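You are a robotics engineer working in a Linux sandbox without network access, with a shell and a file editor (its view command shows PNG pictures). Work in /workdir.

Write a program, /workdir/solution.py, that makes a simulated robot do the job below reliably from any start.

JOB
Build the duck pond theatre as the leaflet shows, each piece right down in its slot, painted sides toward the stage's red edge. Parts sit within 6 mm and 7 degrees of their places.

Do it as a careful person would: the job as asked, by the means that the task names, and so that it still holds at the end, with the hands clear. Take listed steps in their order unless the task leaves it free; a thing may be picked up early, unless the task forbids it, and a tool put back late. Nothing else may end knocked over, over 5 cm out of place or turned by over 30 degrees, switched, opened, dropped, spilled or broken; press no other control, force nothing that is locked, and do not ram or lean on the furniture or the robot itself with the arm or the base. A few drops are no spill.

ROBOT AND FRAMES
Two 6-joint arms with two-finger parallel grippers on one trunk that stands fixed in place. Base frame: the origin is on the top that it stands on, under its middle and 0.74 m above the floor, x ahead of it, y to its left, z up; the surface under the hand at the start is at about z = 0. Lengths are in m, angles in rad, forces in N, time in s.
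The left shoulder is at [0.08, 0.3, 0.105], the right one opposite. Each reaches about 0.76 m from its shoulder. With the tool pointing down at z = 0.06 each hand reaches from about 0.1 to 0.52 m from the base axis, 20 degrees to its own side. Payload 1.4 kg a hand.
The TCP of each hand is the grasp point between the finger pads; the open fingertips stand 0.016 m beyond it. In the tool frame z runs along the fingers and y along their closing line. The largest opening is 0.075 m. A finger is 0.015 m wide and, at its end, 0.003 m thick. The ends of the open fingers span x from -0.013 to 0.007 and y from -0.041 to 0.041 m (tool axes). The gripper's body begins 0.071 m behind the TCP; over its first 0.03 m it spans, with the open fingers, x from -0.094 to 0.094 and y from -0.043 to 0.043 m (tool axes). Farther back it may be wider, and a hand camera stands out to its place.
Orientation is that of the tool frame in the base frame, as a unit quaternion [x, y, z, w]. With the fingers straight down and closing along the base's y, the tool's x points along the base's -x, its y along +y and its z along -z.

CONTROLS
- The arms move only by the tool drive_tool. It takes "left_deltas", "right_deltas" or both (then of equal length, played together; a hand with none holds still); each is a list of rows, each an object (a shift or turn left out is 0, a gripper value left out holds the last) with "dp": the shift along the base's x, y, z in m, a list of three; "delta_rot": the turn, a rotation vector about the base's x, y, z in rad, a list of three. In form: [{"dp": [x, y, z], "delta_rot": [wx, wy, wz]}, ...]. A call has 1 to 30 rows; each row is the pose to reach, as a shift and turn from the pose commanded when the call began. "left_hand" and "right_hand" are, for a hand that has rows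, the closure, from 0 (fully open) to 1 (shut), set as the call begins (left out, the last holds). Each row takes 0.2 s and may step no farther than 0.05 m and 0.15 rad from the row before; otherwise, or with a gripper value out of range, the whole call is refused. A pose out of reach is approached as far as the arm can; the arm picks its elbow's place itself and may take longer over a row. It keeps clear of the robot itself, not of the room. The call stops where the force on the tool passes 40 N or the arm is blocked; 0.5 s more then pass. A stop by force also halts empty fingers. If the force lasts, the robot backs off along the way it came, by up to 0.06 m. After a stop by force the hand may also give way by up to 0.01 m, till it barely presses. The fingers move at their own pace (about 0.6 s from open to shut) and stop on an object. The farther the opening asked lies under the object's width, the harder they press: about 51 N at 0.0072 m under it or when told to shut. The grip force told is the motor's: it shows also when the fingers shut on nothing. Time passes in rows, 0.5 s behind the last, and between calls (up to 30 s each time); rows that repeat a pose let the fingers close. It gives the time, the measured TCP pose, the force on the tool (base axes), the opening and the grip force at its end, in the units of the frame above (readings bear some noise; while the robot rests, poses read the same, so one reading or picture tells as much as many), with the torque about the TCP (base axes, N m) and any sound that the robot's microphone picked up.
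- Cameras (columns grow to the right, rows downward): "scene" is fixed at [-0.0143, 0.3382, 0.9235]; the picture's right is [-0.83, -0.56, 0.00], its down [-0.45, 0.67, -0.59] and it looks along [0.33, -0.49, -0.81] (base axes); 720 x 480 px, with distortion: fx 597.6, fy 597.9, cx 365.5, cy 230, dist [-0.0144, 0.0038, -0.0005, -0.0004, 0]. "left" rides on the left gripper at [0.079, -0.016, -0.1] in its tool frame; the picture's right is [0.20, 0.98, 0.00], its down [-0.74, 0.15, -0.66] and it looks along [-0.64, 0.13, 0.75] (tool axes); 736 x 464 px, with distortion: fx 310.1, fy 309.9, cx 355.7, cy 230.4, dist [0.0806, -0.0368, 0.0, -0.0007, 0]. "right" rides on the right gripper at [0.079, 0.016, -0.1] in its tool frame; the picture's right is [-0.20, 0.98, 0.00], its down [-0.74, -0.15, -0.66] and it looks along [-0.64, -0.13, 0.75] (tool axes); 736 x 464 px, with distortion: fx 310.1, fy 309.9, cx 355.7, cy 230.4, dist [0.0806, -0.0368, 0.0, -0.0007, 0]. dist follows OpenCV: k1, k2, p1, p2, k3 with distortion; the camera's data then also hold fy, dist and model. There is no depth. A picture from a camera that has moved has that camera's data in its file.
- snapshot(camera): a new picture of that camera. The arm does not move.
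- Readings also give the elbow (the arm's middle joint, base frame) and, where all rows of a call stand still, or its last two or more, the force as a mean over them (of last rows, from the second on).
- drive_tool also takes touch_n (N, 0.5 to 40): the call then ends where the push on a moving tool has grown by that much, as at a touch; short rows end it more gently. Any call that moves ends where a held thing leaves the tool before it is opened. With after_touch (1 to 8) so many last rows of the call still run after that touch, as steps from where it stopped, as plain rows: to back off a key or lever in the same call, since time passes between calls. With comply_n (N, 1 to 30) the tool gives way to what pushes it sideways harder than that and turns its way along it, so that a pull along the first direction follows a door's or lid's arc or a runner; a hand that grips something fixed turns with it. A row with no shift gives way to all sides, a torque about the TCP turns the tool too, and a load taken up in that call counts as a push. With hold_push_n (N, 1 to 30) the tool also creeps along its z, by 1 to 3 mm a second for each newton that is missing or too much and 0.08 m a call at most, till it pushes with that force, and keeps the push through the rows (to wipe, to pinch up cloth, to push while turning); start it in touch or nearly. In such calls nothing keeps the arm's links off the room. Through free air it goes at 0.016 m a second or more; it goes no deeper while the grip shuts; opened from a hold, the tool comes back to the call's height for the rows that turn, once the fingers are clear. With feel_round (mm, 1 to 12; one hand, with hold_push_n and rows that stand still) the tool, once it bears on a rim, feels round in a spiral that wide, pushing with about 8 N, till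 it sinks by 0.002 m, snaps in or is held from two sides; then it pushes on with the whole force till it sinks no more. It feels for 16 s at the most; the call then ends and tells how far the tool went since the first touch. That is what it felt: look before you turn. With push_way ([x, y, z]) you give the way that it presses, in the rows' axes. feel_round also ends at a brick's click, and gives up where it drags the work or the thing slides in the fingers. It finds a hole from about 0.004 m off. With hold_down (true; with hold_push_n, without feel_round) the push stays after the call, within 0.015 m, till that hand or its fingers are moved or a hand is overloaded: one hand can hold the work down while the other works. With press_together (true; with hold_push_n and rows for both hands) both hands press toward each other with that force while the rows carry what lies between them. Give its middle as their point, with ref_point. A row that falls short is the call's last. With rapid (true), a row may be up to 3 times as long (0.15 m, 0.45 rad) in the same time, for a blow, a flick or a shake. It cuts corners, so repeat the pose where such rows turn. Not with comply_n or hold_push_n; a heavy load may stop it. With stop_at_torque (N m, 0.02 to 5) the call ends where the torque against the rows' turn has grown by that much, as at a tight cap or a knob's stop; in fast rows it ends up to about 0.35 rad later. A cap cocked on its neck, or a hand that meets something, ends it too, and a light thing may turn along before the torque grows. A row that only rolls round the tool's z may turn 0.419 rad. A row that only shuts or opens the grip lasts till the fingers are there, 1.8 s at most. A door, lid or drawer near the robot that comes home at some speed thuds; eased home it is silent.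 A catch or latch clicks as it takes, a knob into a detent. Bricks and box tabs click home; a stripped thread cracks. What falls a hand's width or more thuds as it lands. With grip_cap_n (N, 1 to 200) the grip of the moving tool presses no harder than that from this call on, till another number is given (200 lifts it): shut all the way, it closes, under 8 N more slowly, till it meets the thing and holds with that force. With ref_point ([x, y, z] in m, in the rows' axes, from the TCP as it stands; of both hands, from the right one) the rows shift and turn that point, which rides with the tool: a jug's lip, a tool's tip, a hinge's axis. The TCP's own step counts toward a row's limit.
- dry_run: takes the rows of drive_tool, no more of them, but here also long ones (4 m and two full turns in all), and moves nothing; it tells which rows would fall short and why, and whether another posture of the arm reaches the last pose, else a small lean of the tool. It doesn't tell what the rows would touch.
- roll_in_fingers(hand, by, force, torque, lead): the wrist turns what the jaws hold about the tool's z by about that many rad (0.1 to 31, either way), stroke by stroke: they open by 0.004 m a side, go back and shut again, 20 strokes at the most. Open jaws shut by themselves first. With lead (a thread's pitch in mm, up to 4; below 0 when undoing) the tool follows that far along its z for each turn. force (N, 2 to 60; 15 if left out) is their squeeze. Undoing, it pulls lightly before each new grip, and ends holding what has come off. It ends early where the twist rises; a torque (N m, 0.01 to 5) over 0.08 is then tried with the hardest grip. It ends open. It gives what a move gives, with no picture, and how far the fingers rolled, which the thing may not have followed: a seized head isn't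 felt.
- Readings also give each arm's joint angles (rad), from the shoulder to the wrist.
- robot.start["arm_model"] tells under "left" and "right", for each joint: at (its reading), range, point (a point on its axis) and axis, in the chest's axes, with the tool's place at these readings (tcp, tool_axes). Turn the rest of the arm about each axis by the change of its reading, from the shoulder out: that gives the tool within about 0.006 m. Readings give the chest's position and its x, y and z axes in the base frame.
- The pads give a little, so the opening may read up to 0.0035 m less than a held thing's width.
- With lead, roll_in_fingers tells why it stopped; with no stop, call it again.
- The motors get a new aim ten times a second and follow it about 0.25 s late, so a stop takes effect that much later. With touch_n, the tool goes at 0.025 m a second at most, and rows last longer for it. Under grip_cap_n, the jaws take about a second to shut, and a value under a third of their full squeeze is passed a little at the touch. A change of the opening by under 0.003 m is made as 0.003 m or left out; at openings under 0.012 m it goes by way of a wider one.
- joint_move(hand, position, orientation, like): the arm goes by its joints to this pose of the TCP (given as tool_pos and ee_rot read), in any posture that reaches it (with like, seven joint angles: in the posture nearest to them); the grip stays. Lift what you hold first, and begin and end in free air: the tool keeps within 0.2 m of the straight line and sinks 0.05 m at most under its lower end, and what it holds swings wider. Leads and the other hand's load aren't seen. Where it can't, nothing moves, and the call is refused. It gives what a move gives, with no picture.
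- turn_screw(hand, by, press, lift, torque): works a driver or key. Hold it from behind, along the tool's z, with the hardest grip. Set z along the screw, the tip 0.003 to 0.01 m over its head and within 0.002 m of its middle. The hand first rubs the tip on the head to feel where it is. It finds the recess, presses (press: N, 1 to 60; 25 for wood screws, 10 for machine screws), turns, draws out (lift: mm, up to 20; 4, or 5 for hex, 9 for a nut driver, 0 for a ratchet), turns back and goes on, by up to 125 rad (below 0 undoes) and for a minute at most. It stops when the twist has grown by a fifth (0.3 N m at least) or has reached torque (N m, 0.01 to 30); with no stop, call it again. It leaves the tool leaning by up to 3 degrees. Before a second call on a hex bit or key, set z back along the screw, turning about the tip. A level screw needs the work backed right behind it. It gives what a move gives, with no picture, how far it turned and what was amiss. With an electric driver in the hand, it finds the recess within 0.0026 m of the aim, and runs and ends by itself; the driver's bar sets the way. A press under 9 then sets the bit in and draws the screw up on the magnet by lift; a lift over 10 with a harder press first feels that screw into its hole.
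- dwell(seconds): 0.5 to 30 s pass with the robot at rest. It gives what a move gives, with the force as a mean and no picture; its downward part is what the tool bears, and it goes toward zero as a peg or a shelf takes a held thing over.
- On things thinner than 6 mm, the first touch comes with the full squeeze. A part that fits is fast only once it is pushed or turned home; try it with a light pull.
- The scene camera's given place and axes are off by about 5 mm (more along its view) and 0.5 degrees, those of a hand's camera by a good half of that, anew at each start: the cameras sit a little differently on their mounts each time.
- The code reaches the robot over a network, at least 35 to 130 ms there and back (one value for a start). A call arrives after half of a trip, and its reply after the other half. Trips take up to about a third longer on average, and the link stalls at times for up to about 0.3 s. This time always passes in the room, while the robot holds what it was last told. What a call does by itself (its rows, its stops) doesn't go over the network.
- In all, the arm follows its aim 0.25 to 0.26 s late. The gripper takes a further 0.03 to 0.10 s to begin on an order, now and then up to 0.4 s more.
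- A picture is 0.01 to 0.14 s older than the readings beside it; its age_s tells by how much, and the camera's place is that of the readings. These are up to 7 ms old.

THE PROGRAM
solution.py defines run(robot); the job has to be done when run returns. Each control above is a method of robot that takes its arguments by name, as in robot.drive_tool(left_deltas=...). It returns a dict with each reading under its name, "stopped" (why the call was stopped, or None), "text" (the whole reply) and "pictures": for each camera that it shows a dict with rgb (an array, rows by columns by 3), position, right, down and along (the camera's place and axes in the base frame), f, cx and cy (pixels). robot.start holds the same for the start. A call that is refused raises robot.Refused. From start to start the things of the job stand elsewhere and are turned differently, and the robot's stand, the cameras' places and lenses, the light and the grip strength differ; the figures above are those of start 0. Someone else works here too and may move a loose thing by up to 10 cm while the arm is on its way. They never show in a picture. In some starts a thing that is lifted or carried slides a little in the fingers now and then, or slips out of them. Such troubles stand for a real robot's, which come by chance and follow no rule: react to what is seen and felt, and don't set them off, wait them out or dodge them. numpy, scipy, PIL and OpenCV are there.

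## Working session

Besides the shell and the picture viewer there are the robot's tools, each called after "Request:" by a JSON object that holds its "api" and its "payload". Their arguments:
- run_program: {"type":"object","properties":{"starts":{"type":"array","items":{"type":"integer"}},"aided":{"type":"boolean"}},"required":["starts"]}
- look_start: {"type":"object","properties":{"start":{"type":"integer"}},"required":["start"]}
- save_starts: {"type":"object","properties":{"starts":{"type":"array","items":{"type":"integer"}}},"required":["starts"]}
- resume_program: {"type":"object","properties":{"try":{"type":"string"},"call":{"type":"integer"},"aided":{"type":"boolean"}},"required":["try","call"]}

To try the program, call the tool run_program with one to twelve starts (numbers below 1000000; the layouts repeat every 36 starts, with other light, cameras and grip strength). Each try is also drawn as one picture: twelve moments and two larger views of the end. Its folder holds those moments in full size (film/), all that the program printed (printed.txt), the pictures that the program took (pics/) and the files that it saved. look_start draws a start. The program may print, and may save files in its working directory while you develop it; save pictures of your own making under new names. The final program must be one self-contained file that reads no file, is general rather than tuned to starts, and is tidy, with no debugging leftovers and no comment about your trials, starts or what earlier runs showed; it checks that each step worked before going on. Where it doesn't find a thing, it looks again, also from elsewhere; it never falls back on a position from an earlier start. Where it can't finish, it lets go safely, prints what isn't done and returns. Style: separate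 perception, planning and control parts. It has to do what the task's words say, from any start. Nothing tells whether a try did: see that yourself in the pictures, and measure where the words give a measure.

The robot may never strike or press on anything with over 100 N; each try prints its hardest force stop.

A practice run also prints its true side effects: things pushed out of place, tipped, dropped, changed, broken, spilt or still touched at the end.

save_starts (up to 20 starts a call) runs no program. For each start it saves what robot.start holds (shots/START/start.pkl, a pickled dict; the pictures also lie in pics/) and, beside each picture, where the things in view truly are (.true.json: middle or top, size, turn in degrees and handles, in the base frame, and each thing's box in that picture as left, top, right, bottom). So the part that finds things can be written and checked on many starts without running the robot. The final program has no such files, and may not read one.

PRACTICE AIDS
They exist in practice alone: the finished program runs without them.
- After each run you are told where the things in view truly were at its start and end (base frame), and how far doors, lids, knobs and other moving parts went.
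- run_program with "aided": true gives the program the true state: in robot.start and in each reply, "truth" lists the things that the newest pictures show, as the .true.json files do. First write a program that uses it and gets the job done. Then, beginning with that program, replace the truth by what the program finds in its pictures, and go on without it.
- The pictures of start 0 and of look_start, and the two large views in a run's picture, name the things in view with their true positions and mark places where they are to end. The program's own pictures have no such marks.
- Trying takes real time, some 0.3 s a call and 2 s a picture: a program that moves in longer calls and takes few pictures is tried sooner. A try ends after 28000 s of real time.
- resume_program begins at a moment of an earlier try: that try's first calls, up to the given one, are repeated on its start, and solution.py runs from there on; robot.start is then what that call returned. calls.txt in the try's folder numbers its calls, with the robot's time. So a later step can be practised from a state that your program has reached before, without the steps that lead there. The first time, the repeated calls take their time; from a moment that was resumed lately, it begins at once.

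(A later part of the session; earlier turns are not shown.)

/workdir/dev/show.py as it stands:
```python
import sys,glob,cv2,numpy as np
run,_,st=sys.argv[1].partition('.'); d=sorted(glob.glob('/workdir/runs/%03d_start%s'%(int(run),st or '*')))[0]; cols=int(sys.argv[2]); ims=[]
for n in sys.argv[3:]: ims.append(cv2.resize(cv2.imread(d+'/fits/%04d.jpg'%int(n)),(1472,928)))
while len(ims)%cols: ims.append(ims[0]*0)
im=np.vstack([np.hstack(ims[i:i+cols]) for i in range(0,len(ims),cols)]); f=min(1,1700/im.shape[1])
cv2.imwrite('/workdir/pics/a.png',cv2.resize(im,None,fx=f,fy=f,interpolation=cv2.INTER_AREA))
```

```bash
cd /workdir; sed -n '/== .* arch/,$p' runs/021_start190/full.txt | grep -v proposal | cut -c1-150 | head -150
```

```text
== [558] arch t=1283 cpu=239
  [558] locate arch 0 0 [ 227.  -173.9    9.7] [113.5  -0.  139.7]
    look 561 right b:194/0.75 stage:0/0.00 [-0.8 0.1 -1.1 -1.5 5.5 1.1] [-0. 0. -0. 0. 0. -0.]
  [561] locate arch 1 1 [ 227.1 -170.6   10.4] [-122.4    0.8 -131.1]
    look 563 right b:664/0.87 stage:435/0.77 [-0.3 -0.8 -0.9 4.7 1.6 -0.1] [-0. -0.1 -0.  0.3 0.7 -0. ]
  [563] locate arch 2 1 [ 228.6 -174.2    7.1] [-116.7    0.3 -136.9]
    look 565 right b:355/0.76 stage:501/0.86 [-0.  0.1 0.3 2.6 -0.2 -1.2] [ 0. -0.1 0.  0.2 1.1 0.1]
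  [565] locate arch 3 2 [ 228.2 -174.3    7.5] [119.4   0.  134.6]
A step failed: no way to grasp the arch
== [565] arch t=1310 cpu=257
  [565] locate arch 0 0 [ 228.2 -174.3    7.5] [119.4   0.  134.6]
    look 567 right b:198/0.68 stage:0/0.00 [-1.  0.4 -0.7 -0.4 6.5 0.9] [-0. 0. 0. 0. 0. -0.]
  [567] locate arch 1 1 [ 227.6 -172.8    8.8] [-122.     0.5 -132. ]
    look 569 right b:381/0.91 stage:23/0.58 [-0.5 -0.7 0.1 -0.  1.2 -1.2] [ 0.  0.  0. -0.  0.  0.5]
  [569] locate arch 2 2 [ 228.  -174.4    7. ] [122.6   0.1 131.4]
  [569] grasp arch right [-0.9  0.4 -0. ] [ 15.3 100.7  15.5] 0.03119057003613798
    look 573 right b:593/0.78 stage:0/0.00 arch:101/0.47 [-2.4 0.3 -0.1 7.4 3.5 -1. ] [-0. 0. 0. 0. 0. -0.] [ 0.9 0.3 1.2 8.4 66.1 10.6]
    look 573 right b:591/0.77 stage:0/0.00 arch:101/0.46 J:arch [-2.4 0.4 -0.1 7.4 3.6 -0.8] [-0. 0. 0. 0. 0. -0.] [ 0.8 -0.7 1.3 14.7 70.8 10.5]
    look 573 right b:540/0.89 stage:0/0.00 arch:137/0.33 J:arch [-3.1 0.2 -1.6 6.6 8.3 0.7] [-0. 0. 0. 0. 0. -0.] [ -8.3  2.6 -0.7 26.8 -33.4 -5.3]
    look 573 right b:586/0.77 stage:0/0.00 [-2.4 0.4 -0.2 7.4 3.7 -0.7] [-0. 0. -0. -0. 0. -0.]
A step failed: the arch is not where it was
== [573] arch t=1355 cpu=273
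    look 575 scene b:1007/0.88 stage:406/0.87 [-0.4 -0.3 -0.2 0.3 -0.7 -0. ] [ 0. -0.  0.  0.1 -0.  0.1]
  [575] locate arch 1 1 [ 227.9 -174.     7.1] [118.5   0.1 135.2]
    look 577 right b:180/0.70 stage:0/0.00 [-0.6 0.4 -0.1 -0.2 3.3 0.7] [-0. 0. 0. 0. 0. -0.]
  [577] locate arch 2 2 [ 227.6 -173.3    8.9] [-121.4    0.4 -132.6]
    look 579 right b:314/0.81 stage:112/0.88 [ 0.5 0.4 -0.8 3.8 -0.5 0.6] [ 0. -0. -0.  0.1 0.1 0.3]
  [579] locate arch 3 2 [ 228.1 -173.5    7.7] [-119.2    0.2 -134.8]
    look 581 right b:356/0.84 stage:0/0.00 [ 0.5 0.2 0.  2. -2.4 -1. ] [ 0. -0. 0. 0. 0. 0.]
  [581] locate arch 4 2 [ 227.7 -173.8    7.3] [123.6  -0.1 130.8]
    look 583 right b:349/0.97 stage:0/0.00 [ 0.1 -0.5 0.1 -0.7 -2.6 0.5] [-0. -0. 0. 0. 0. -0.]
  [583] locate arch 5 3 [ 227.6 -174.     7.1] [124.3  -0.1 130.1]
  [583] grasp arch right [-0.9  0.4  0. ] [15.3 85.7 16.9] 0.03395957604347573
    look 586 right b:560/0.81 stage:0/0.00 arch:96/0.67 [-2.3 -0.2 -1.8 4.5 9.8 0.6] [-0. 0. 0. 0. 0. -0.] [ 0.1  0.4 -1.  4.3 -99.7  6.5]
    look 586 right b:531/0.88 stage:0/0.00 arch:98/0.85 J:arch [-2.4 -0.2 -1.8 4.6 9.6 0.6] [-0. 0. 0. 0. 0. -0.] [ 0.1  4.8  0.5 -0.6 -61.4  2.1]
  [586] jolted arch
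  [587] settle [ 1.1 -0.3 -0.1  9.3 57.8 -8.3] 3.77>2.07 [  9.9   0.  -11.6  11.5   0.   21. ]
  [588] settle [ -0.3  -1.7   0.1   2.5  61.2 -14.4] 2.07>2.12 [3.3 0.  0.  4.9 8.6 6.6]
    look 590 right b:564/0.93 stage:0/0.00 arch:99/0.95 [ 0.6 1.2 1. -1.9 -2.7 2.7] [ 0. 0. -0. 0. -0. 0.] [ -0.1  2.  -0.2 -12.9 -1.9  0.2]
  [591] settle [-0.1  0.6  0.3 -0.6  1.1  6.9] glide
  [593] shut [-1.5 -0.2  0.2 -4.8  1.1  6.4] 0.0 0.03395957604347573
A step failed: the fingers have missed the arch
== [595] arch t=1444 cpu=313
  [595] locate arch 0 0 [ 227.6 -167.1    8.6] [119.9   0.9 133.7]
    look 597 right b:315/0.95 stage:0/0.00 [-0.4 0.9 -0.1 -2.6 -0.  3. ] [ 0. 0. 0. 0. 0. -0.]
  [597] locate arch 1 1 [ 236.  -171.    12.1] [-117.7   -3.1 -130.5]
    look 600 right b:395/0.96 stage:31/0.90 [ 0.2 -0.4 0.4 -0.4 -2.7 -0.9] [ 0. -0. -0.  0.2 0.2 0.4]
  [600] locate arch 2 2 [ 236.5 -175.1    7.3] [-122.    -4.6 -128. ]
    look 602 right b:365/0.94 stage:0/0.00 [-0.4 -0.1 0.1 -0.7 1.7 -2.1] [-0. -0. 0. 0. 0. -0.]
  [602] locate arch 3 3 [ 236.3 -175.     7.5] [-122.6   -4.6 -127.6]
  [602] grasp arch right [-0.9  0.4  0. ] [ 11.4 113.7  13.4] 0.02898668902180994
    look 606 right b:535/0.99 stage:0/0.00 arch:105/0.56 [-1.2 -0. -0.6 3.2 3.6 0.3] [-0. 0. 0. 0. 0. -0.] [ 0.3 1.1 0.2 -1.2 3.4 2.8]
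    look 606 right b:535/0.98 stage:0/0.00 arch:99/0.97 J:arch [-1.2 -0. -0.7 3.1 3.8 0.4] [-0. 0. 0. 0. 0. -0.] [ 0.7  8.1  3.9 -17.9 33.1  7. ]
  [606] jolted arch
  [607] settle [  0.2   0.2   0.5   2.4 -40.3  10.1] 4.95>1.30 [22.5  0.  -4.3  0.  21.4 13.6]
    look 609 right b:448/0.90 stage:0/0.00 arch:99/0.82 [-1.7 -0.5 -0.6 5.2 2.9 -1.1] [-0. 0. 0. -0. -0. -0.] [ 0.3 -1.8 -1.4 10.7 -44.  -0.2]
  [610] settle [-0.9  1.2  0.8 -0.3  3.8 -0.6] glide
  [612] shut [-0.9  0.8 -7.6 -3.4 -3.8 -2. ] 0.0331 0.02898668902180994
    look 615 right b:409/0.95 stage:0/0.00 arch:120/0.66 [-0.2 0.6 -0.4 -0.1 0.1 0.5] [ 0. 0. -0. -0. 0. -0.] [ 1.5 -0.3 -7.9 -65.9 -50.3 -10.8]
    look 615 right b:408/0.94 stage:0/0.00 arch:100/0.69 J:arch [-0.2 0.6 -0.4 -0.1 0.2 0.6] [ 0. 0. -0. -0. -0. -0.] [ 0.6  4.7 -8. -91.8 59.6 -8.9]
    look 615 right b:414/0.93 stage:0/0.00 arch:87/0.59 J:arch [-0.2 0.6 -0.4 -0.2 0.2 0.6] [ 0. 0. -0. -0. -0. -0.] [ 0.8  3.1 -2.2 -11.2 -35.7 -5.1]
  [615] grip [ -1.3   2.5   0.4 -46.3 -60.1  20.8]
== [615] arch t=1504 cpu=335
  [615] grasp arch left [ 0.  -0.5 -0.9] [ 0.  22.  32.7] 0.013000000000000001
    look 619 left b:123/0.59 stage:0/0.00 arch:428/0.01 left :0/0.00 right:79/0.97 [ 0.4 0.4 -0.1 1.3 -0.6 2.8] [-0. -0. 0. 0. -0. 0.] [-6.4 -4.7 -0. 
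    look 619 left b:123/0.58 stage:0/0.00 arch:429/0.01 left :0/0.00 right:79/0.97 J:arch [ 0.4 0.3 -0.1 1.3 -0.8 2.7] [-0. -0. -0. -0. -0. 0.] [-6.7 
    look 619 left b:123/0.58 stage:0/0.00 arch:470/0.02 left :0/0.00 right:80/0.96 J:arch [ 0.4 0.3 -0.1 1.3 -0.8 2.7] [-0. -0. 0. -0. -0. 0.] [ -3.4 
    look 619 left b:122/0.59 stage:0/0.00 arch:424/0.01 left :0/0.00 right:79/0.97 [ 0.4 0.4 -0.1 1.3 -0.6 2.8] [-0. -0. 0. -0. 0. 0.] [-6.1 -5.1 0.5 
    look 619 left b:123/0.59 stage:0/0.00 arch:422/0.01 left :0/0.00 right:79/0.97 [ 0.4 0.3 -0.2 1.3 -0.6 2.8] [-0. -0. 0. -0. 0. 0.] [-5.6 -5.3 1.1 
    look 619 left b:123/0.59 stage:0/0.00 left :0/0.00 right:79/0.97 [ 0.4 0.3 -0.1 1.3 -0.7 2.8] [-0. -0. 0. 0. 0. 0.] [-0. -0. 0. 0. 0. -0.] [-0. -0
    look 619 left b:123/0.59 stage:0/0.00 left :0/0.00 right:79/0.97 [ 0.4 0.3 -0.1 1.3 -0.7 2.7] [-0. -0. 0. 0. 0. 0.] [-0. -0. 0. 0. 0. -0.] [-0. -0
    look 619 left b:123/0.59 stage:0/0.00 left :0/0.00 right:79/0.97 [ 0.4 0.3 -0.1 1.3 -0.7 2.8] [-0. -0. 0. 0. 0. 0.] [-0. -0. 0. 0. 0. -0.] [-0. -0
    look 621 left b:208/0.93 stage:83/0.83 arch:519/0.04 left :28/0.20 right:116/0.88 [-0. -0.1 0. -0.8 0.3 1. ] [-0. -0.  0. -0.1 -0. -0.1] [ 5.5 12.
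    look 621 left b:208/0.94 stage:83/0.83 arch:518/0.03 left :27/0.17 right:117/0.87 J:arch [-0. -0.1 0. -0.9 0.3 1. ] [-0. -0.  0. -0.1 -0. -0.1] [ 
    look 621 left b:208/0.94 stage:83/0.83 arch:515/0.04 left :28/0.20 right:116/0.88 J:arch [ 0. -0.1 -0. -0.9 0.3 1. ] [-0. -0.  0. -0.1 -0. -0.1] [
    look 621 left b:206/0.94 stage:81/0.85 arch:512/0.02 left :31/0.22 right:117/0.88 J:left  [ 0. -0.  0. -0.8 0.2 0.8] [ 0. -0.  0. -0.1 0. -0. ] [ 
    look 621 left b:191/0.94 stage:86/0.80 arch:526/0.03 left :18/0.40 right:110/0.87 J:left  [ 0. -0.1 0. -0.6 0.  0.7] [ 0. -0.  0. -0.1 0. -0. ] [ 
    look 621 left b:210/0.94 stage:83/0.83 left :28/0.16 right:133/0.89 [-0. -0.1 0. -1.  0.5 1.1] [-0. -0.  0. -0.1 -0. -0.1] [ 0.  0.  0.1 -0.2 0.2 
    look 621 left b:211/0.94 stage:83/0.83 left :28/0.23 right:133/0.88 J:left  [ 0. -0.  0. -0.9 0.4 0.9] [-0. -0.  0. -0.1 0. -0.1] [ 0. -0.  0.1 -0
    look 621 left b:211/0.94 stage:86/0.80 left :17/0.41 right:133/0.88 J:left  [ 0. -0.  0. -0.9 0.4 0.9] [-0. -0.  0. -0.1 0. -0.1] [ 0.  0.4 -3.5 -
    look 621 left b:212/0.93 stage:83/0.83 right:133/0.88 [ 0. -0.  0. -0.9 0.4 0.9] [-0. -0.  0. -0.1 0. -0.1] [ 0. -0.  0. -0.1 -0.1 0.8]
    look 623 left b:225/0.93 stage:195/0.75 arch:218/0.06 left :43/0.23 right:89/0.91 [ 0.5 -0.1 0.6 -3.8 0.3 2.7] [ 0. -0.  0. -0.1 -0.1 0. ] [ 7.7  
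    look 623 left b:239/0.94 stage:183/0.75 arch:197/0.09 left :43/0.25 right:87/0.92 J:arch [ 0.5 -0.1 0.7 -3.8 0.3 2.7] [ 0. -0.  0. -0. -0.1 -0. ] 
    look 623 left b:208/0.94 stage:214/0.79 arch:215/0.09 left :43/0.23 right:93/0.88 J:arch [ 0.4 -0.1 0.7 -3.6 0.3 2.9] [-0. -0.  0. -0.2 -0.2 -0. ]
    look 623 left b:238/0.94 stage:186/0.75 arch:206/0.09 left :45/0.20 right:91/0.92 J:left  [ 0.5 -0.1 0.7 -3.8 0.3 2.6] [ 0. -0.  0. -0. -0.1 -0. ]
    look 623 left b:237/0.94 stage:185/0.76 arch:205/0.09 left :25/0.23 right:91/0.91 J:left  [ 0.5 -0.1 0.7 -3.8 0.3 2.7] [ 0. -0.  0. -0. -0.1 -0. ]
    look 623 left b:227/0.93 stage:192/0.76 left :43/0.25 right:87/0.91 [ 0.4 -0.1 0.6 -3.7 0.2 2.7] [ 0. -0.  0. -0.1 -0.1 0. ] [-0.  0.  0. -0.  0.1
    look 623 left b:227/0.93 stage:192/0.76 left :43/0.25 right:87/0.91 J:left  [ 0.5 -0.1 0.6 -3.7 0.2 2.7] [ 0. -0.  0. -0.1 -0.1 0. ] [-0.  0. -0.1
    look 623 left b:227/0.93 stage:192/0.76 left :44/0.23 right:87/0.91 J:left  [ 0.5 -0.1 0.6 -3.7 0.2 2.7] [ 0. -0.  0. -0.1 -0.1 0. ] [-0.  0.2 -1.
    look 623 left b:227/0.93 stage:192/0.76 right:87/0.91 [ 0.5 -0.1 0.6 -3.7 0.2 2.7] [ 0. -0.  0. -0.1 -0.1 0. ] [ 0. -0.1 -0.  0.3 -0.1 0.4]
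A step failed: the arch is not to be seen in the hand
== [624] arch t=1544 cpu=350
  [624] grasp arch left [ 0.  -0.5 -0.9] [ 0.  22.  29.5] 0.013000000000000001
    look 628 left b:42/0.95 stage:0/0.00 arch:542/0.06 left :0/0.00 right:54/1.00 [ 0.2 -0.1 0.1 -1.1 -0.3 1.2] [-0. -0. 0. 0. 0. 0.] [ 16.5  38.8 -18
    look 628 left b:39/0.97 stage:0/0.00 arch:486/0.06 left :0/0.00 right:40/1.00 J:arch [ 0.1 -0.1 0.1 -1.1 -0.1 1.3] [ 0. -0. -0. 0. -0. 0.] [ -9.2 
    look 628 left b:42/0.95 stage:0/0.00 arch:494/0.04 left :0/0.00 right:36/0.97 J:arch [ 0.2 -0.1 0.1 -1.1 -0.1 1.1] [ 0. -0. 0. 0. -0. 0.] [ -9.3  
    look 628 left b:153/0.99 stage:0/0.00 left :0/0.00 right:59/1.00 [ 0.2 -0.1 0.1 -1. -0.4 0.9] [-0. -0. 0. -0. 0. -0.] [-0. -0. 0. 0. 0. -0.] [-0. 
    look 630 left b:221/0.91 stage:49/0.92 arch:607/0.10 left :0/0.00 right:79/0.90 [0.1 0.4 0. 0.5 0.2 0. ] [-0. -0.  0. -0.2 -0. -0.1] [-12.3  3.6 -
    look 630 left b:114/0.89 stage:49/0.94 arch:686/0.06 left :0/0.00 right:75/0.92 J:arch [0.1 0.4 0. 0.4 0.6 0.1] [ 0. -0.  0. -0.2 -0. -0. ] [ 24.5
    look 630 left b:221/0.92 stage:49/0.92 arch:610/0.11 left :0/0.00 right:79/0.89 J:arch [ 0.1 0.3 -0.  0.4 0.4 0. ] [-0. -0.  0. -0.2 -0. -0. ] [-1
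    look 630 left b:221/0.93 stage:49/0.94 left :0/0.00 right:87/0.90 [0.1 0.4 0. 0.3 0.5 0.2] [ 0. -0.  0. -0.2 -0. -0. ] [-0. -0. 0. 0. 0. -0.] [-0.
    look 632 left b:209/0.95 stage:414/0.73 arch:252/0.08 left :73/0.75 right:84/0.91 [ 0.2 0.3 -0.  0.7 0.1 0.5] [-0.1 -0.  0. -0.2 -0.1 -0.3] [ -2. 
    look 632 left b:202/0.95 stage:414/0.73 arch:239/0.04 left :73/0.75 right:81/0.91 J:arch [ 0.2 0.3 -0.1 0.7 0.1 0.5] [-0.1 -0.  0. -0.2 -0.1 -0.3]
    look 632 left b:195/0.95 stage:414/0.74 arch:228/0.05 left :73/0.75 right:80/0.91 J:arch [ 0.2 0.3 -0.1 0.6 0.1 0.5] [-0.1 -0.  0. -0.2 -0.1 -0.3]
    look 632 left b:203/0.96 stage:414/0.73 left :73/0.75 right:81/0.91 [ 0.2 0.3 -0.1 0.7 0.2 0.5] [-0.1 -0.  0. -0.2 -0.1 -0.3] [-0.1 -0. -0.  0.3 0
A step failed: the arch is not to be seen in the hand
== [633] arch t=1573 cpu=359
  [633] grasp arch left [ 0.  -0.6 -0.8] [ 0.  22.  29.5] 0.013000000000000001
    look 637 left b:298/0.95 stage:168/0.83 arch:520/0.09 left :86/0.91 right:86/0.93 [ 0.3 -0.2 -0.1 -0.6 -1.1 1.2] [ 0.  0.  0. -0.5 0.1 0.1] [ -12.
    look 637 left b:310/0.95 stage:168/0.83 arch:515/0.14 left :86/0.91 right:86/0.93 J:arch [ 0.3 -0.2 -0.2 -0.7 -1.1 1.2] [ 0.  0.  0. -0.5 0.1 0.1]
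    look 637 left b:309/0.95 stage:168/0.83 arch:496/0.13 left :86/0.91 right:86/0.93 J:arch [ 0.3 -0.2 -0.2 -0.6 -1.1 1.2] [ 0.  0.  0. -0.5 0.1 0.1]
    look 637 left b:308/0.97 stage:168/0.83 left :86/0.91 right:107/0.92 [ 0.3 -0.2 -0.1 -0.7 -1.1 1.2] [ 0.  0.  0. -0.5 0.1 0.1] [-0. -0.1 -0.1 0.5 
    look 639 left b:145/0.78 stage:86/0.53 arch:440/0.13 left :62/0.04 right:69/0.83 [-0.1 -0.6 0.4 -5.2 -0.5 3.5] [ 0. -0.  0.  0.2 -0.2 -0.2] [ -4.6
    look 639 left b:145/0.78 stage:86/0.52 arch:442/0.12 left :62/0.04 right:69/0.83 J:arch [-0.1 -0.6 0.4 -5.2 -0.5 3.5] [ 0. -0.  0.  0.2 -0.2 -0.2]
    look 639 left b:152/0.78 stage:86/0.53 arch:407/0.12 left :62/0.03 right:69/0.83 J:arch [-0.1 -0.6 0.4 -5.2 -0.5 3.5] [ 0.  0.  0.  0.2 -0.2 -0.2]
    look 639 left b:151/0.81 stage:84/0.52 arch:398/0.15 left :67/0.05 right:69/0.83 J:left  [-0.1 -0.6 0.4 -5.3 -0.5 3.5] [ 0. -0.  0.  0.2 -0.2 -0.2
    look 639 left b:155/0.80 stage:81/0.52 arch:399/0.14 left :69/0.12 right:69/0.83 J:left  [-0. -0.7 0.4 -5.4 -0.5 3.4] [ 0. -0.  0.  0.2 -0.2 -0.2]
    look 639 left b:153/0.79 stage:88/0.53 arch:419/0.13 left :64/0.05 right:69/0.81 J:stage [ 0.1 -0.6 0.4 -5.3 -0.6 3.3] [ 0.4 -0.4 0. -0. -0. -1.9]
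    look 639 left b:148/0.80 stage:84/0.53 arch:406/0.14 left :63/0.05 right:70/0.83 J:stage [ 0.1 -0.6 0.4 -5. -0.7 3.4] [ 0.4 -0.  0. -0.1 -0. -2.4]
    look 639 left b:159/0.77 stage:86/0.51 arch:408/0.08 right:69/0.83 [-0.1 -0.6 0.4 -5.3 -0.5 3.5] [ 0. -0.  0.  0.2 -0.2 -0.2] [ -25.2  15.4 -22.4 
    look 639 left b:145/0.78 stage:86/0.52 arch:420/0.13 right:69/0.83 J:arch [-0.1 -0.6 0.4 -5.1 -0.5 3.5] [ 0.  0.  0.  0.2 -0.2 -0.2] [ -22.4  17.1
    look 639 left b:154/0.78 stage:86/0.52 arch:406/0.15 right:70/0.82 J:arch [-0.1 -0.6 0.4 -5.3 -0.5 3.5] [ 0. -0.  0.  0.2 -0.2 -0.2] [ -25.9  15.2
    look 639 left b:141/0.78 stage:86/0.48 arch:420/0.14 right:68/0.84 J:stage [ 0.1 -0.5 0.4 -4.5 -0.8 3.7] [ 0.4 0.8 0. -0. -0. -2.1] [ -21.3  17.9 
    look 639 left b:155/0.78 stage:85/0.52 arch:399/0.14 right:69/0.86 J:stage [ 0.1 -0.6 0.4 -5.1 -0.7 3.4] [ 0.4 -0.1 0. -0.1 -0. -2.5] [ -28.8  13.
  [639] jolted arch
    look 639 left b:166/0.83 stage:86/0.53 right:96/0.90 [-0. -0.7 0.4 -5.6 -0.3 3.5] [ 0. -0.  0.  0.2 -0.2 -0.2] [-0. -0. -0.  0.1 -0.2 0.3]
    look 639 left b:165/0.83 stage:87/0.52 right:96/0.91 J:stage [ 0. -0.7 0.5 -5.7 -0.4 3.2] [ 0.3 -0.7 0. -0.1 0. -2.6] [ 0. -0.5 -0.  0.1 -0.2 -2.2
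    look 639 left b:165/0.83 stage:86/0.53 right:96/0.89 J:stage [ 0. -0.7 0.5 -5.7 -0.3 3.2] [ 0.3 -0.8 0. -0.1 0. -2.6] [ 0. -0.6 -0.  0.1 -0.2 -2.2
    look 641 left b:469/0.64 stage:396/0.92 arch:308/0.06 left :177/0.93 right:68/0.87 [ 0.4 -0.4 -0.3 1.1 1.5 -0.2] [-0.1 0.1 -0. -0.4 -0.7 0.3] [ 2.
    look 641 left b:472/0.65 stage:406/0.91 arch:276/0.07 left :177/0.93 right:69/0.91 J:arch [ 0.4 -0.4 -0.3 1.2 1.5 -0.2] [-0.1 0.1 -0. -0.5 -0.7 0.
    look 641 left b:452/0.62 stage:418/0.90 arch:322/0.07 left :177/0.93 right:73/0.79 J:arch [ 0.4 -0.3 -0.3 1.1 1.5 -0.3] [-0.1 0.1 -0. -0.4 -0.7 0.
    look 641 left b:472/0.64 stage:392/0.92 arch:294/0.08 left :177/0.93 right:66/0.93 [ 0.4 -0.4 -0.3 1.1 1.5 -0.2] [-0.1 0.1 -0. -0.4 -0.7 0.3] [ -2
    look 641 left b:473/0.65 stage:417/0.89 arch:259/0.10 left :177/0.93 right:72/0.78 [ 0.3 -0.3 -0.3 1.1 1.5 -0.2] [-0.1 0.1 -0. -0.4 -0.7 0.4] [ 6.
    look 641 left b:468/0.64 stage:414/0.91 left :177/0.93 right:70/0.81 [ 0.4 -0.4 -0.3 1.2 1.6 -0.2] [-0.1 0.1 -0. -0.5 -0.7 0.4] [-0.1 -0.2 -0.1 -0
    look 641 left b:468/0.64 stage:414/0.91 left :177/0.93 right:70/0.79 [ 0.4 -0.4 -0.3 1.2 1.6 -0.1] [-0.1 0.1 -0. -0.5 -0.7 0.3] [-0.1 -0.2 -0.1 -0
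    look 641 left b:468/0.64 stage:413/0.90 left :177/0.93 right:70/0.81 [ 0.4 -0.4 -0.3 1.2 1.5 -0.2] [-0.1 0.1 -0. -0.5 -0.7 0.4] [-0.1 -0.2 -0.1 -0
A step failed: the arch is not to be seen in the hand
== [642] arch t=1610 cpu=377
  [642] grasp arch left [ 0.  -0.5 -0.9] [ 0.  11.  29.5] 0.013000000000000001
    look 647 left b:43/0.98 stage:34/0.79 arch:765/0.02 left :8/1.00 right:45/0.95 [-0.1 0.2 -0.3 2.8 1.3 -1.4] [-0. -0.  0. -0.1 -0. -0. ] [-36.3 18.
    look 647 left b:48/0.94 stage:10/1.00 arch:836/0.04 left :6/1.00 right:46/0.97 J:arch [-0.1 0.2 -0.3 2.5 1.6 -1.3] [-0. -0.  0. -0.1 -0.  0. ] [  
    look 647 left b:24/0.86 stage:7/1.00 arch:765/0.04 left :6/0.83 right:38/0.97 J:arch [-0.1 0.2 -0.3 2.7 1.1 -1.4] [ 0. -0.  0. -0.1 0.  0. ] [-31.
    look 647 left b:174/0.92 stage:61/0.80 left :8/1.00 right:53/1.00 [-0.1 0.2 -0.3 2.8 1.1 -1.6] [-0. -0.  0. -0.2 -0. -0.3] [-0.  0. -0. -0.1 -0.2 
    look 649 left b:132/0.96 stage:203/0.92 arch:623/0.07 left :75/0.83 right:82/0.91 [ 0.2 0.2 0. -0.2 -0.4 1.2] [-0.1 -0.  0. -0.1 -0.1 -0.4] [ -5.1
    look 649 left b:129/0.96 stage:212/0.91 arch:633/0.06 left :75/0.83 right:85/0.89 J:arch [ 0.2 0.2 0.1 -0.1 -0.5 1.2] [-0.1 -0.  0. -0.1 -0.1 -0.3
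    look 649 left b:134/0.97 stage:172/0.94 arch:639/0.06 left :76/0.82 right:78/0.94 J:arch [ 0.2 0.2 0. -0.4 -0.3 1.4] [-0.1 -0.  0. -0.1 -0.2 -0.4]
    look 649 left b:168/0.98 stage:215/0.92 left :76/0.82 right:92/0.91 [ 0.1 0.3 0.1 -0.1 -0.7 1.3] [-0. -0.  0. -0.2 -0.1 -0.3] [-0.  0.  0. -0. -0.
    look 652 left b:433/0.97 stage:443/0.79 arch:168/0.13 left :82/0.98 right:13/0.93 [ 0.4 -0.2 -0.4 0.5 -0.3 0.6] [-0.1 0.  0. -0.4 -0.4 0.9] [ -4.2
    look 652 left b:433/0.97 stage:445/0.78 arch:164/0.13 left :82/0.98 right:13/0.93 J:arch [ 0.4 -0.2 -0.4 0.5 -0.3 0.6] [-0.1 0.  0. -0.4 -0.3 0.8]
    look 652 left b:433/0.97 stage:442/0.79 arch:162/0.08 left :82/0.98 right:13/0.93 J:arch [ 0.4 -0.2 -0.4 0.5 -0.3 0.6] [-0.1 0.  0. -0.4 -0.3 0.8]
```

```bash
cd /workdir; python3 dev/show.py 21.190 2 590 609 615 621
```

```text
(no output)
```

View /workdir/pics/a.png

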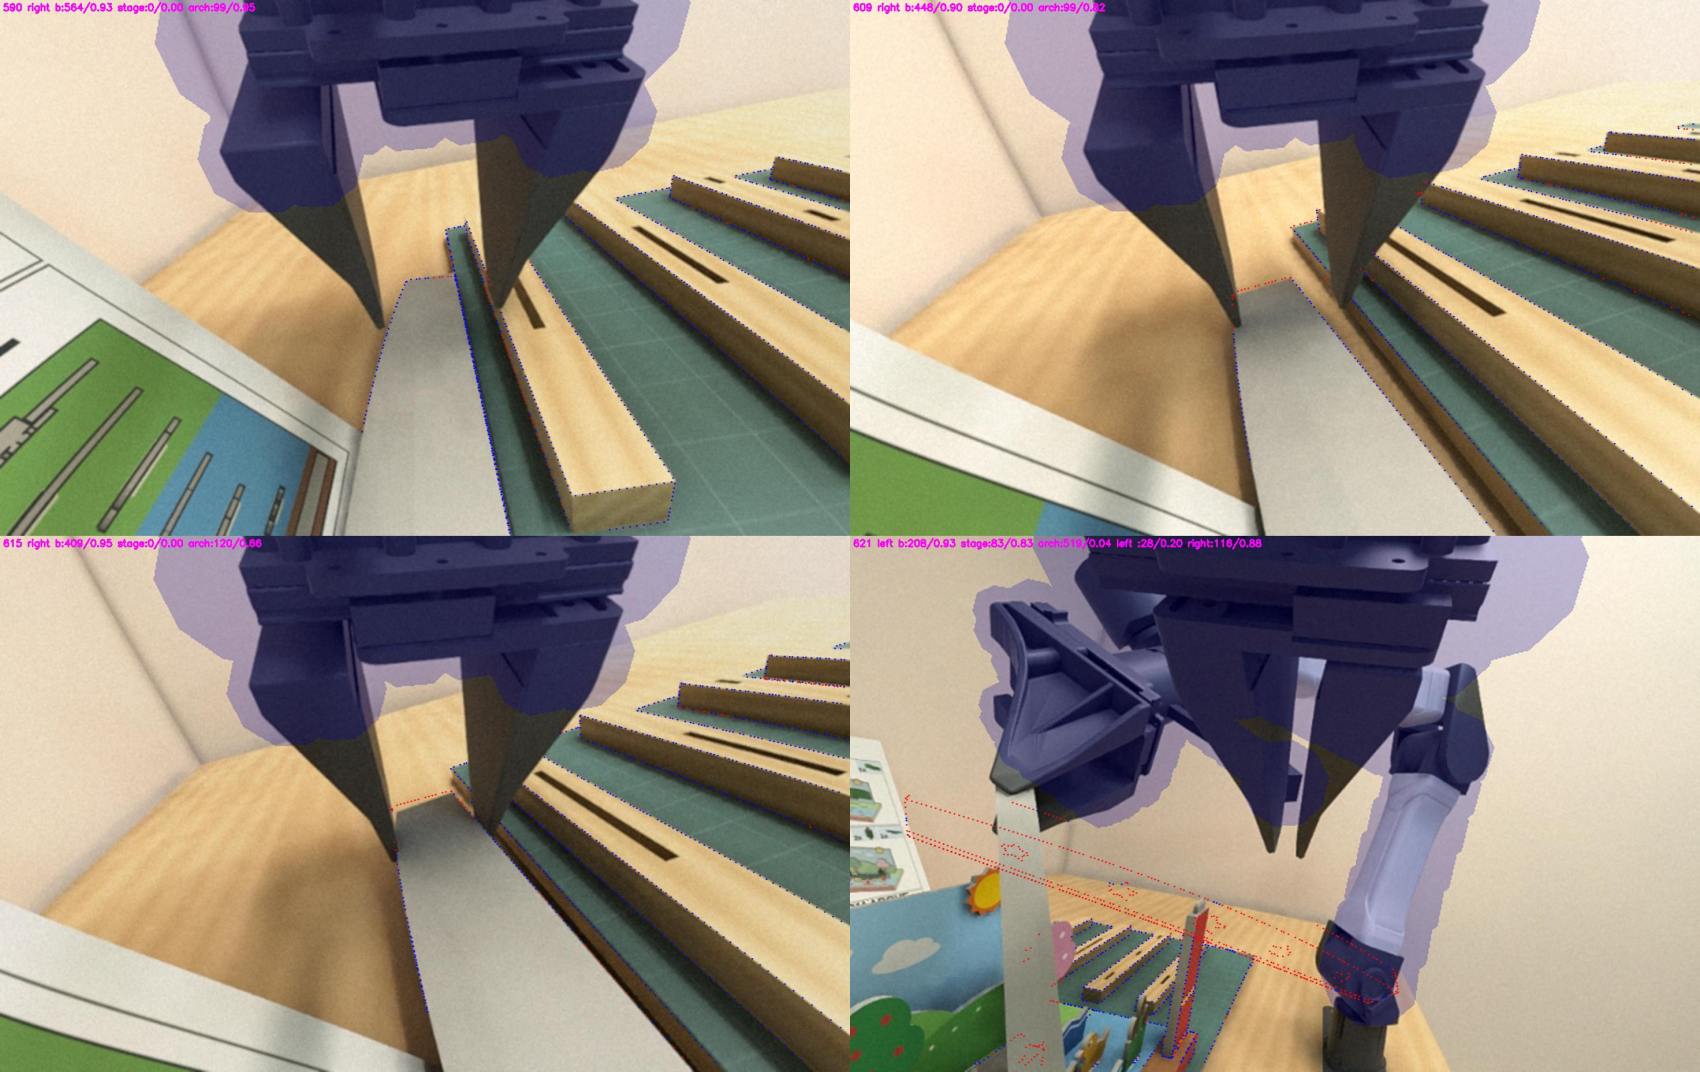

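```bash
cd /workdir; for r in 021_start262 021_start298 020_start118 020_start154; do echo $r; sed -n '/== .* arch/,$p' runs/$r/full.txt | grep -E "grasp|shut|grip|failed|jolted" | cut -c1-110; done
```

```text
021_start262
A step failed: no way to grasp the arch
  [551] grasp arch right [-0.9  0.4  0. ] [ 15.3 102.2  15.6] 0.031148130450716387
  [554] jolted arch
A step failed: the right arm does not reach
  [558] grasp arch right [-0.8 -0.5  0.2] [16.1 40.3 18.4] 0.03938069123746584
  [567] shut [-0.9  2.2  1.2  6.3 -5.9 -6.1] 0.0 0.03938069123746584
A step failed: the fingers have missed the arch
  [573] grasp arch right [-0.9  0.4  0. ] [11.4 63.2 16.9] 0.036280256224133056
  [579] jolted arch
  [584] shut [  0.3  -0.7  -1.3   1.2 -49.    8.8] 0.0376 0.036280256224133056
  [589] jolted arch
  [591] jolted arch
  [592] grip [ -0.1  -0.4  -2.4  48.2  -6.6 -10.5]
  [592] grasp arch left [ 0.  -0.5 -0.9] [  0.  -22.   29.5] 0.013000000000000001
  [602] jolted arch
  [604] shut [-1.1 -0.4  0.2  0.8  0.7 -1.7] 0.0122 0.013000000000000001
  [632] jolted arch
021_start298
  [558] grasp arch right [-0.9 -0.4  0.1] [15.3 45.1 18.7] 0.03919264778264967
  [566] shut [-2.5  0.3  1.9  1.3  1.1 -0.8] 0.0 0.03919264778264967
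A step failed: the fingers have missed the arch
  [572] grasp arch right [-1.   0.   0.1] [ 8.6 88.  15.1] 0.033767142841159586
  [576] jolted arch
A step failed: the right arm does not reach
  [582] grasp arch right [-1.   0.   0.1] [ 8.6 78.2 15.1] 0.035842890191764135
  [584] jolted arch
A step failed: the arch is not where it was
  [590] grasp arch right [-0.9  0.4  0.1] [ 11.4 105.5  14.3] 0.030562574955460605
  [593] jolted arch
  [601] shut [  4.3  -0.2  -2.5   1.4  24.5 -11. ] 0.0338 0.030562574955460605
  [604] grip [  0.2  -2.3   2.4  -0.9 -50.2 -20.5]
  [604] grasp arch left [ 0.  -0.3 -0.9] [ 0.  22.  19.6] 0.013000000000000001
  [608] jolted arch
A step failed: the arch is not to be seen in the hand
  [614] grasp arch left [ 0.  -0.5 -0.9] [ 0.  11.  29.5] 0.013000000000000001
  [618] jolted arch
  [619] jolted arch
A step failed: no way for the fingers to the arch
  [622] grasp arch left [ 0.  -0.5 -0.9] [ 0.  11.  32.7] 0.013000000000000001
  [626] jolted arch
  [627] jolted arch
A step failed: no way for the fingers to the arch
  [629] grasp arch left [ 0.  -0.5 -0.9] [ 0.  22.   9.8] 0.013000000000000001
  [634] jolted arch
  [637] jolted arch
  [640] jolted arch
  [643] shut [ 0.7  0.9  0.2 -0.4  3.6 -6.2] 0.0122 0.013000000000000001
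020_start118
A step failed: no way to grasp the arch
A step failed: no way to grasp the arch
  [586] grasp arch right [-0.9  0.4  0.1] [ 10.7 112.   13.7] 0.029329742396569908
  [597] shut [ -0.7  -1.    4.5   3.5 121.3 -24.9] 0.0 0.029329742396569908
A step failed: the fingers have missed the arch
  [603] grasp arch right [-0.9  0.4  0.1] [ 10.7 103.8  14.7] 0.03139588914583659
  [614] shut [ -0.9  -1.5   5.5  -8.7 -51.9   6.4] 0.0 0.03139588914583659
A step failed: the fingers have missed the arch
  [620] grasp arch right [-1.  -0.2  0.2] [ 8.  61.9 15.7] 0.037855679806649126
  [627] shut [  0.6  -1.   -0.7   0.9 -12.7  -0.7] 0.04 0.037855679806649126
  [630] grip [ 0.9 -0.5 -1.1 14.2 -1.8  3.6]
  [630] grasp arch left [ 0.  -0.5 -0.9] [  0.  -22.   29.5] 0.013000000000000001
  [634] jolted arch
A step failed: the stage is not where it was
  [666] grasp arch left [ 0.  -0.5 -0.9] [ 0.   0.  29.5] 0.013000000000000001
  [671] jolted arch
  [675] jolted arch
  [680] shut [ 0.6 -0.4 -0.3  1.2  0.9  1.7] 0.0121 0.013000000000000001
020_start154
A step failed: no way to grasp the arch
A step failed: no way to grasp the arch
  [547] grasp arch right [-1.  0.  0.] [ 8.  60.1 18.7] 0.03693799848276045
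  [558] shut [ -2.6   0.4   1.6  13.5 110.4  19.9] 0.0 0.03693799848276045
A step failed: the fingers have missed the arch
  [565] grasp arch right [-0.9  0.4  0. ] [10.7 92.5 15.1] 0.032474619239704315
  [576] shut [ -0.6   0.7   0.2  -1.6 -80.5  21.5] 0.0349 0.032474619239704315
  [579] grip [  0.5   2.9   2.4  33.7 -29.3  15.4]
  [579] grasp arch left [ 0.  -0.5 -0.9] [  0. -11.  36.] 0.013000000000000001
  [583] jolted arch
A step failed: no way for the fingers to the arch
  [586] grasp arch left [ 0.  -0.5 -0.9] [ 0.  22.  22.9] 0.013000000000000001
  [594] jolted arch
  [598] shut [ 0.7 -0.2  0.2  0.5 -8.8 -1. ] 0.0122 0.013000000000000001
  [610] jolted right pillar
  [614] jolted stage
  [625] jolted stage
```

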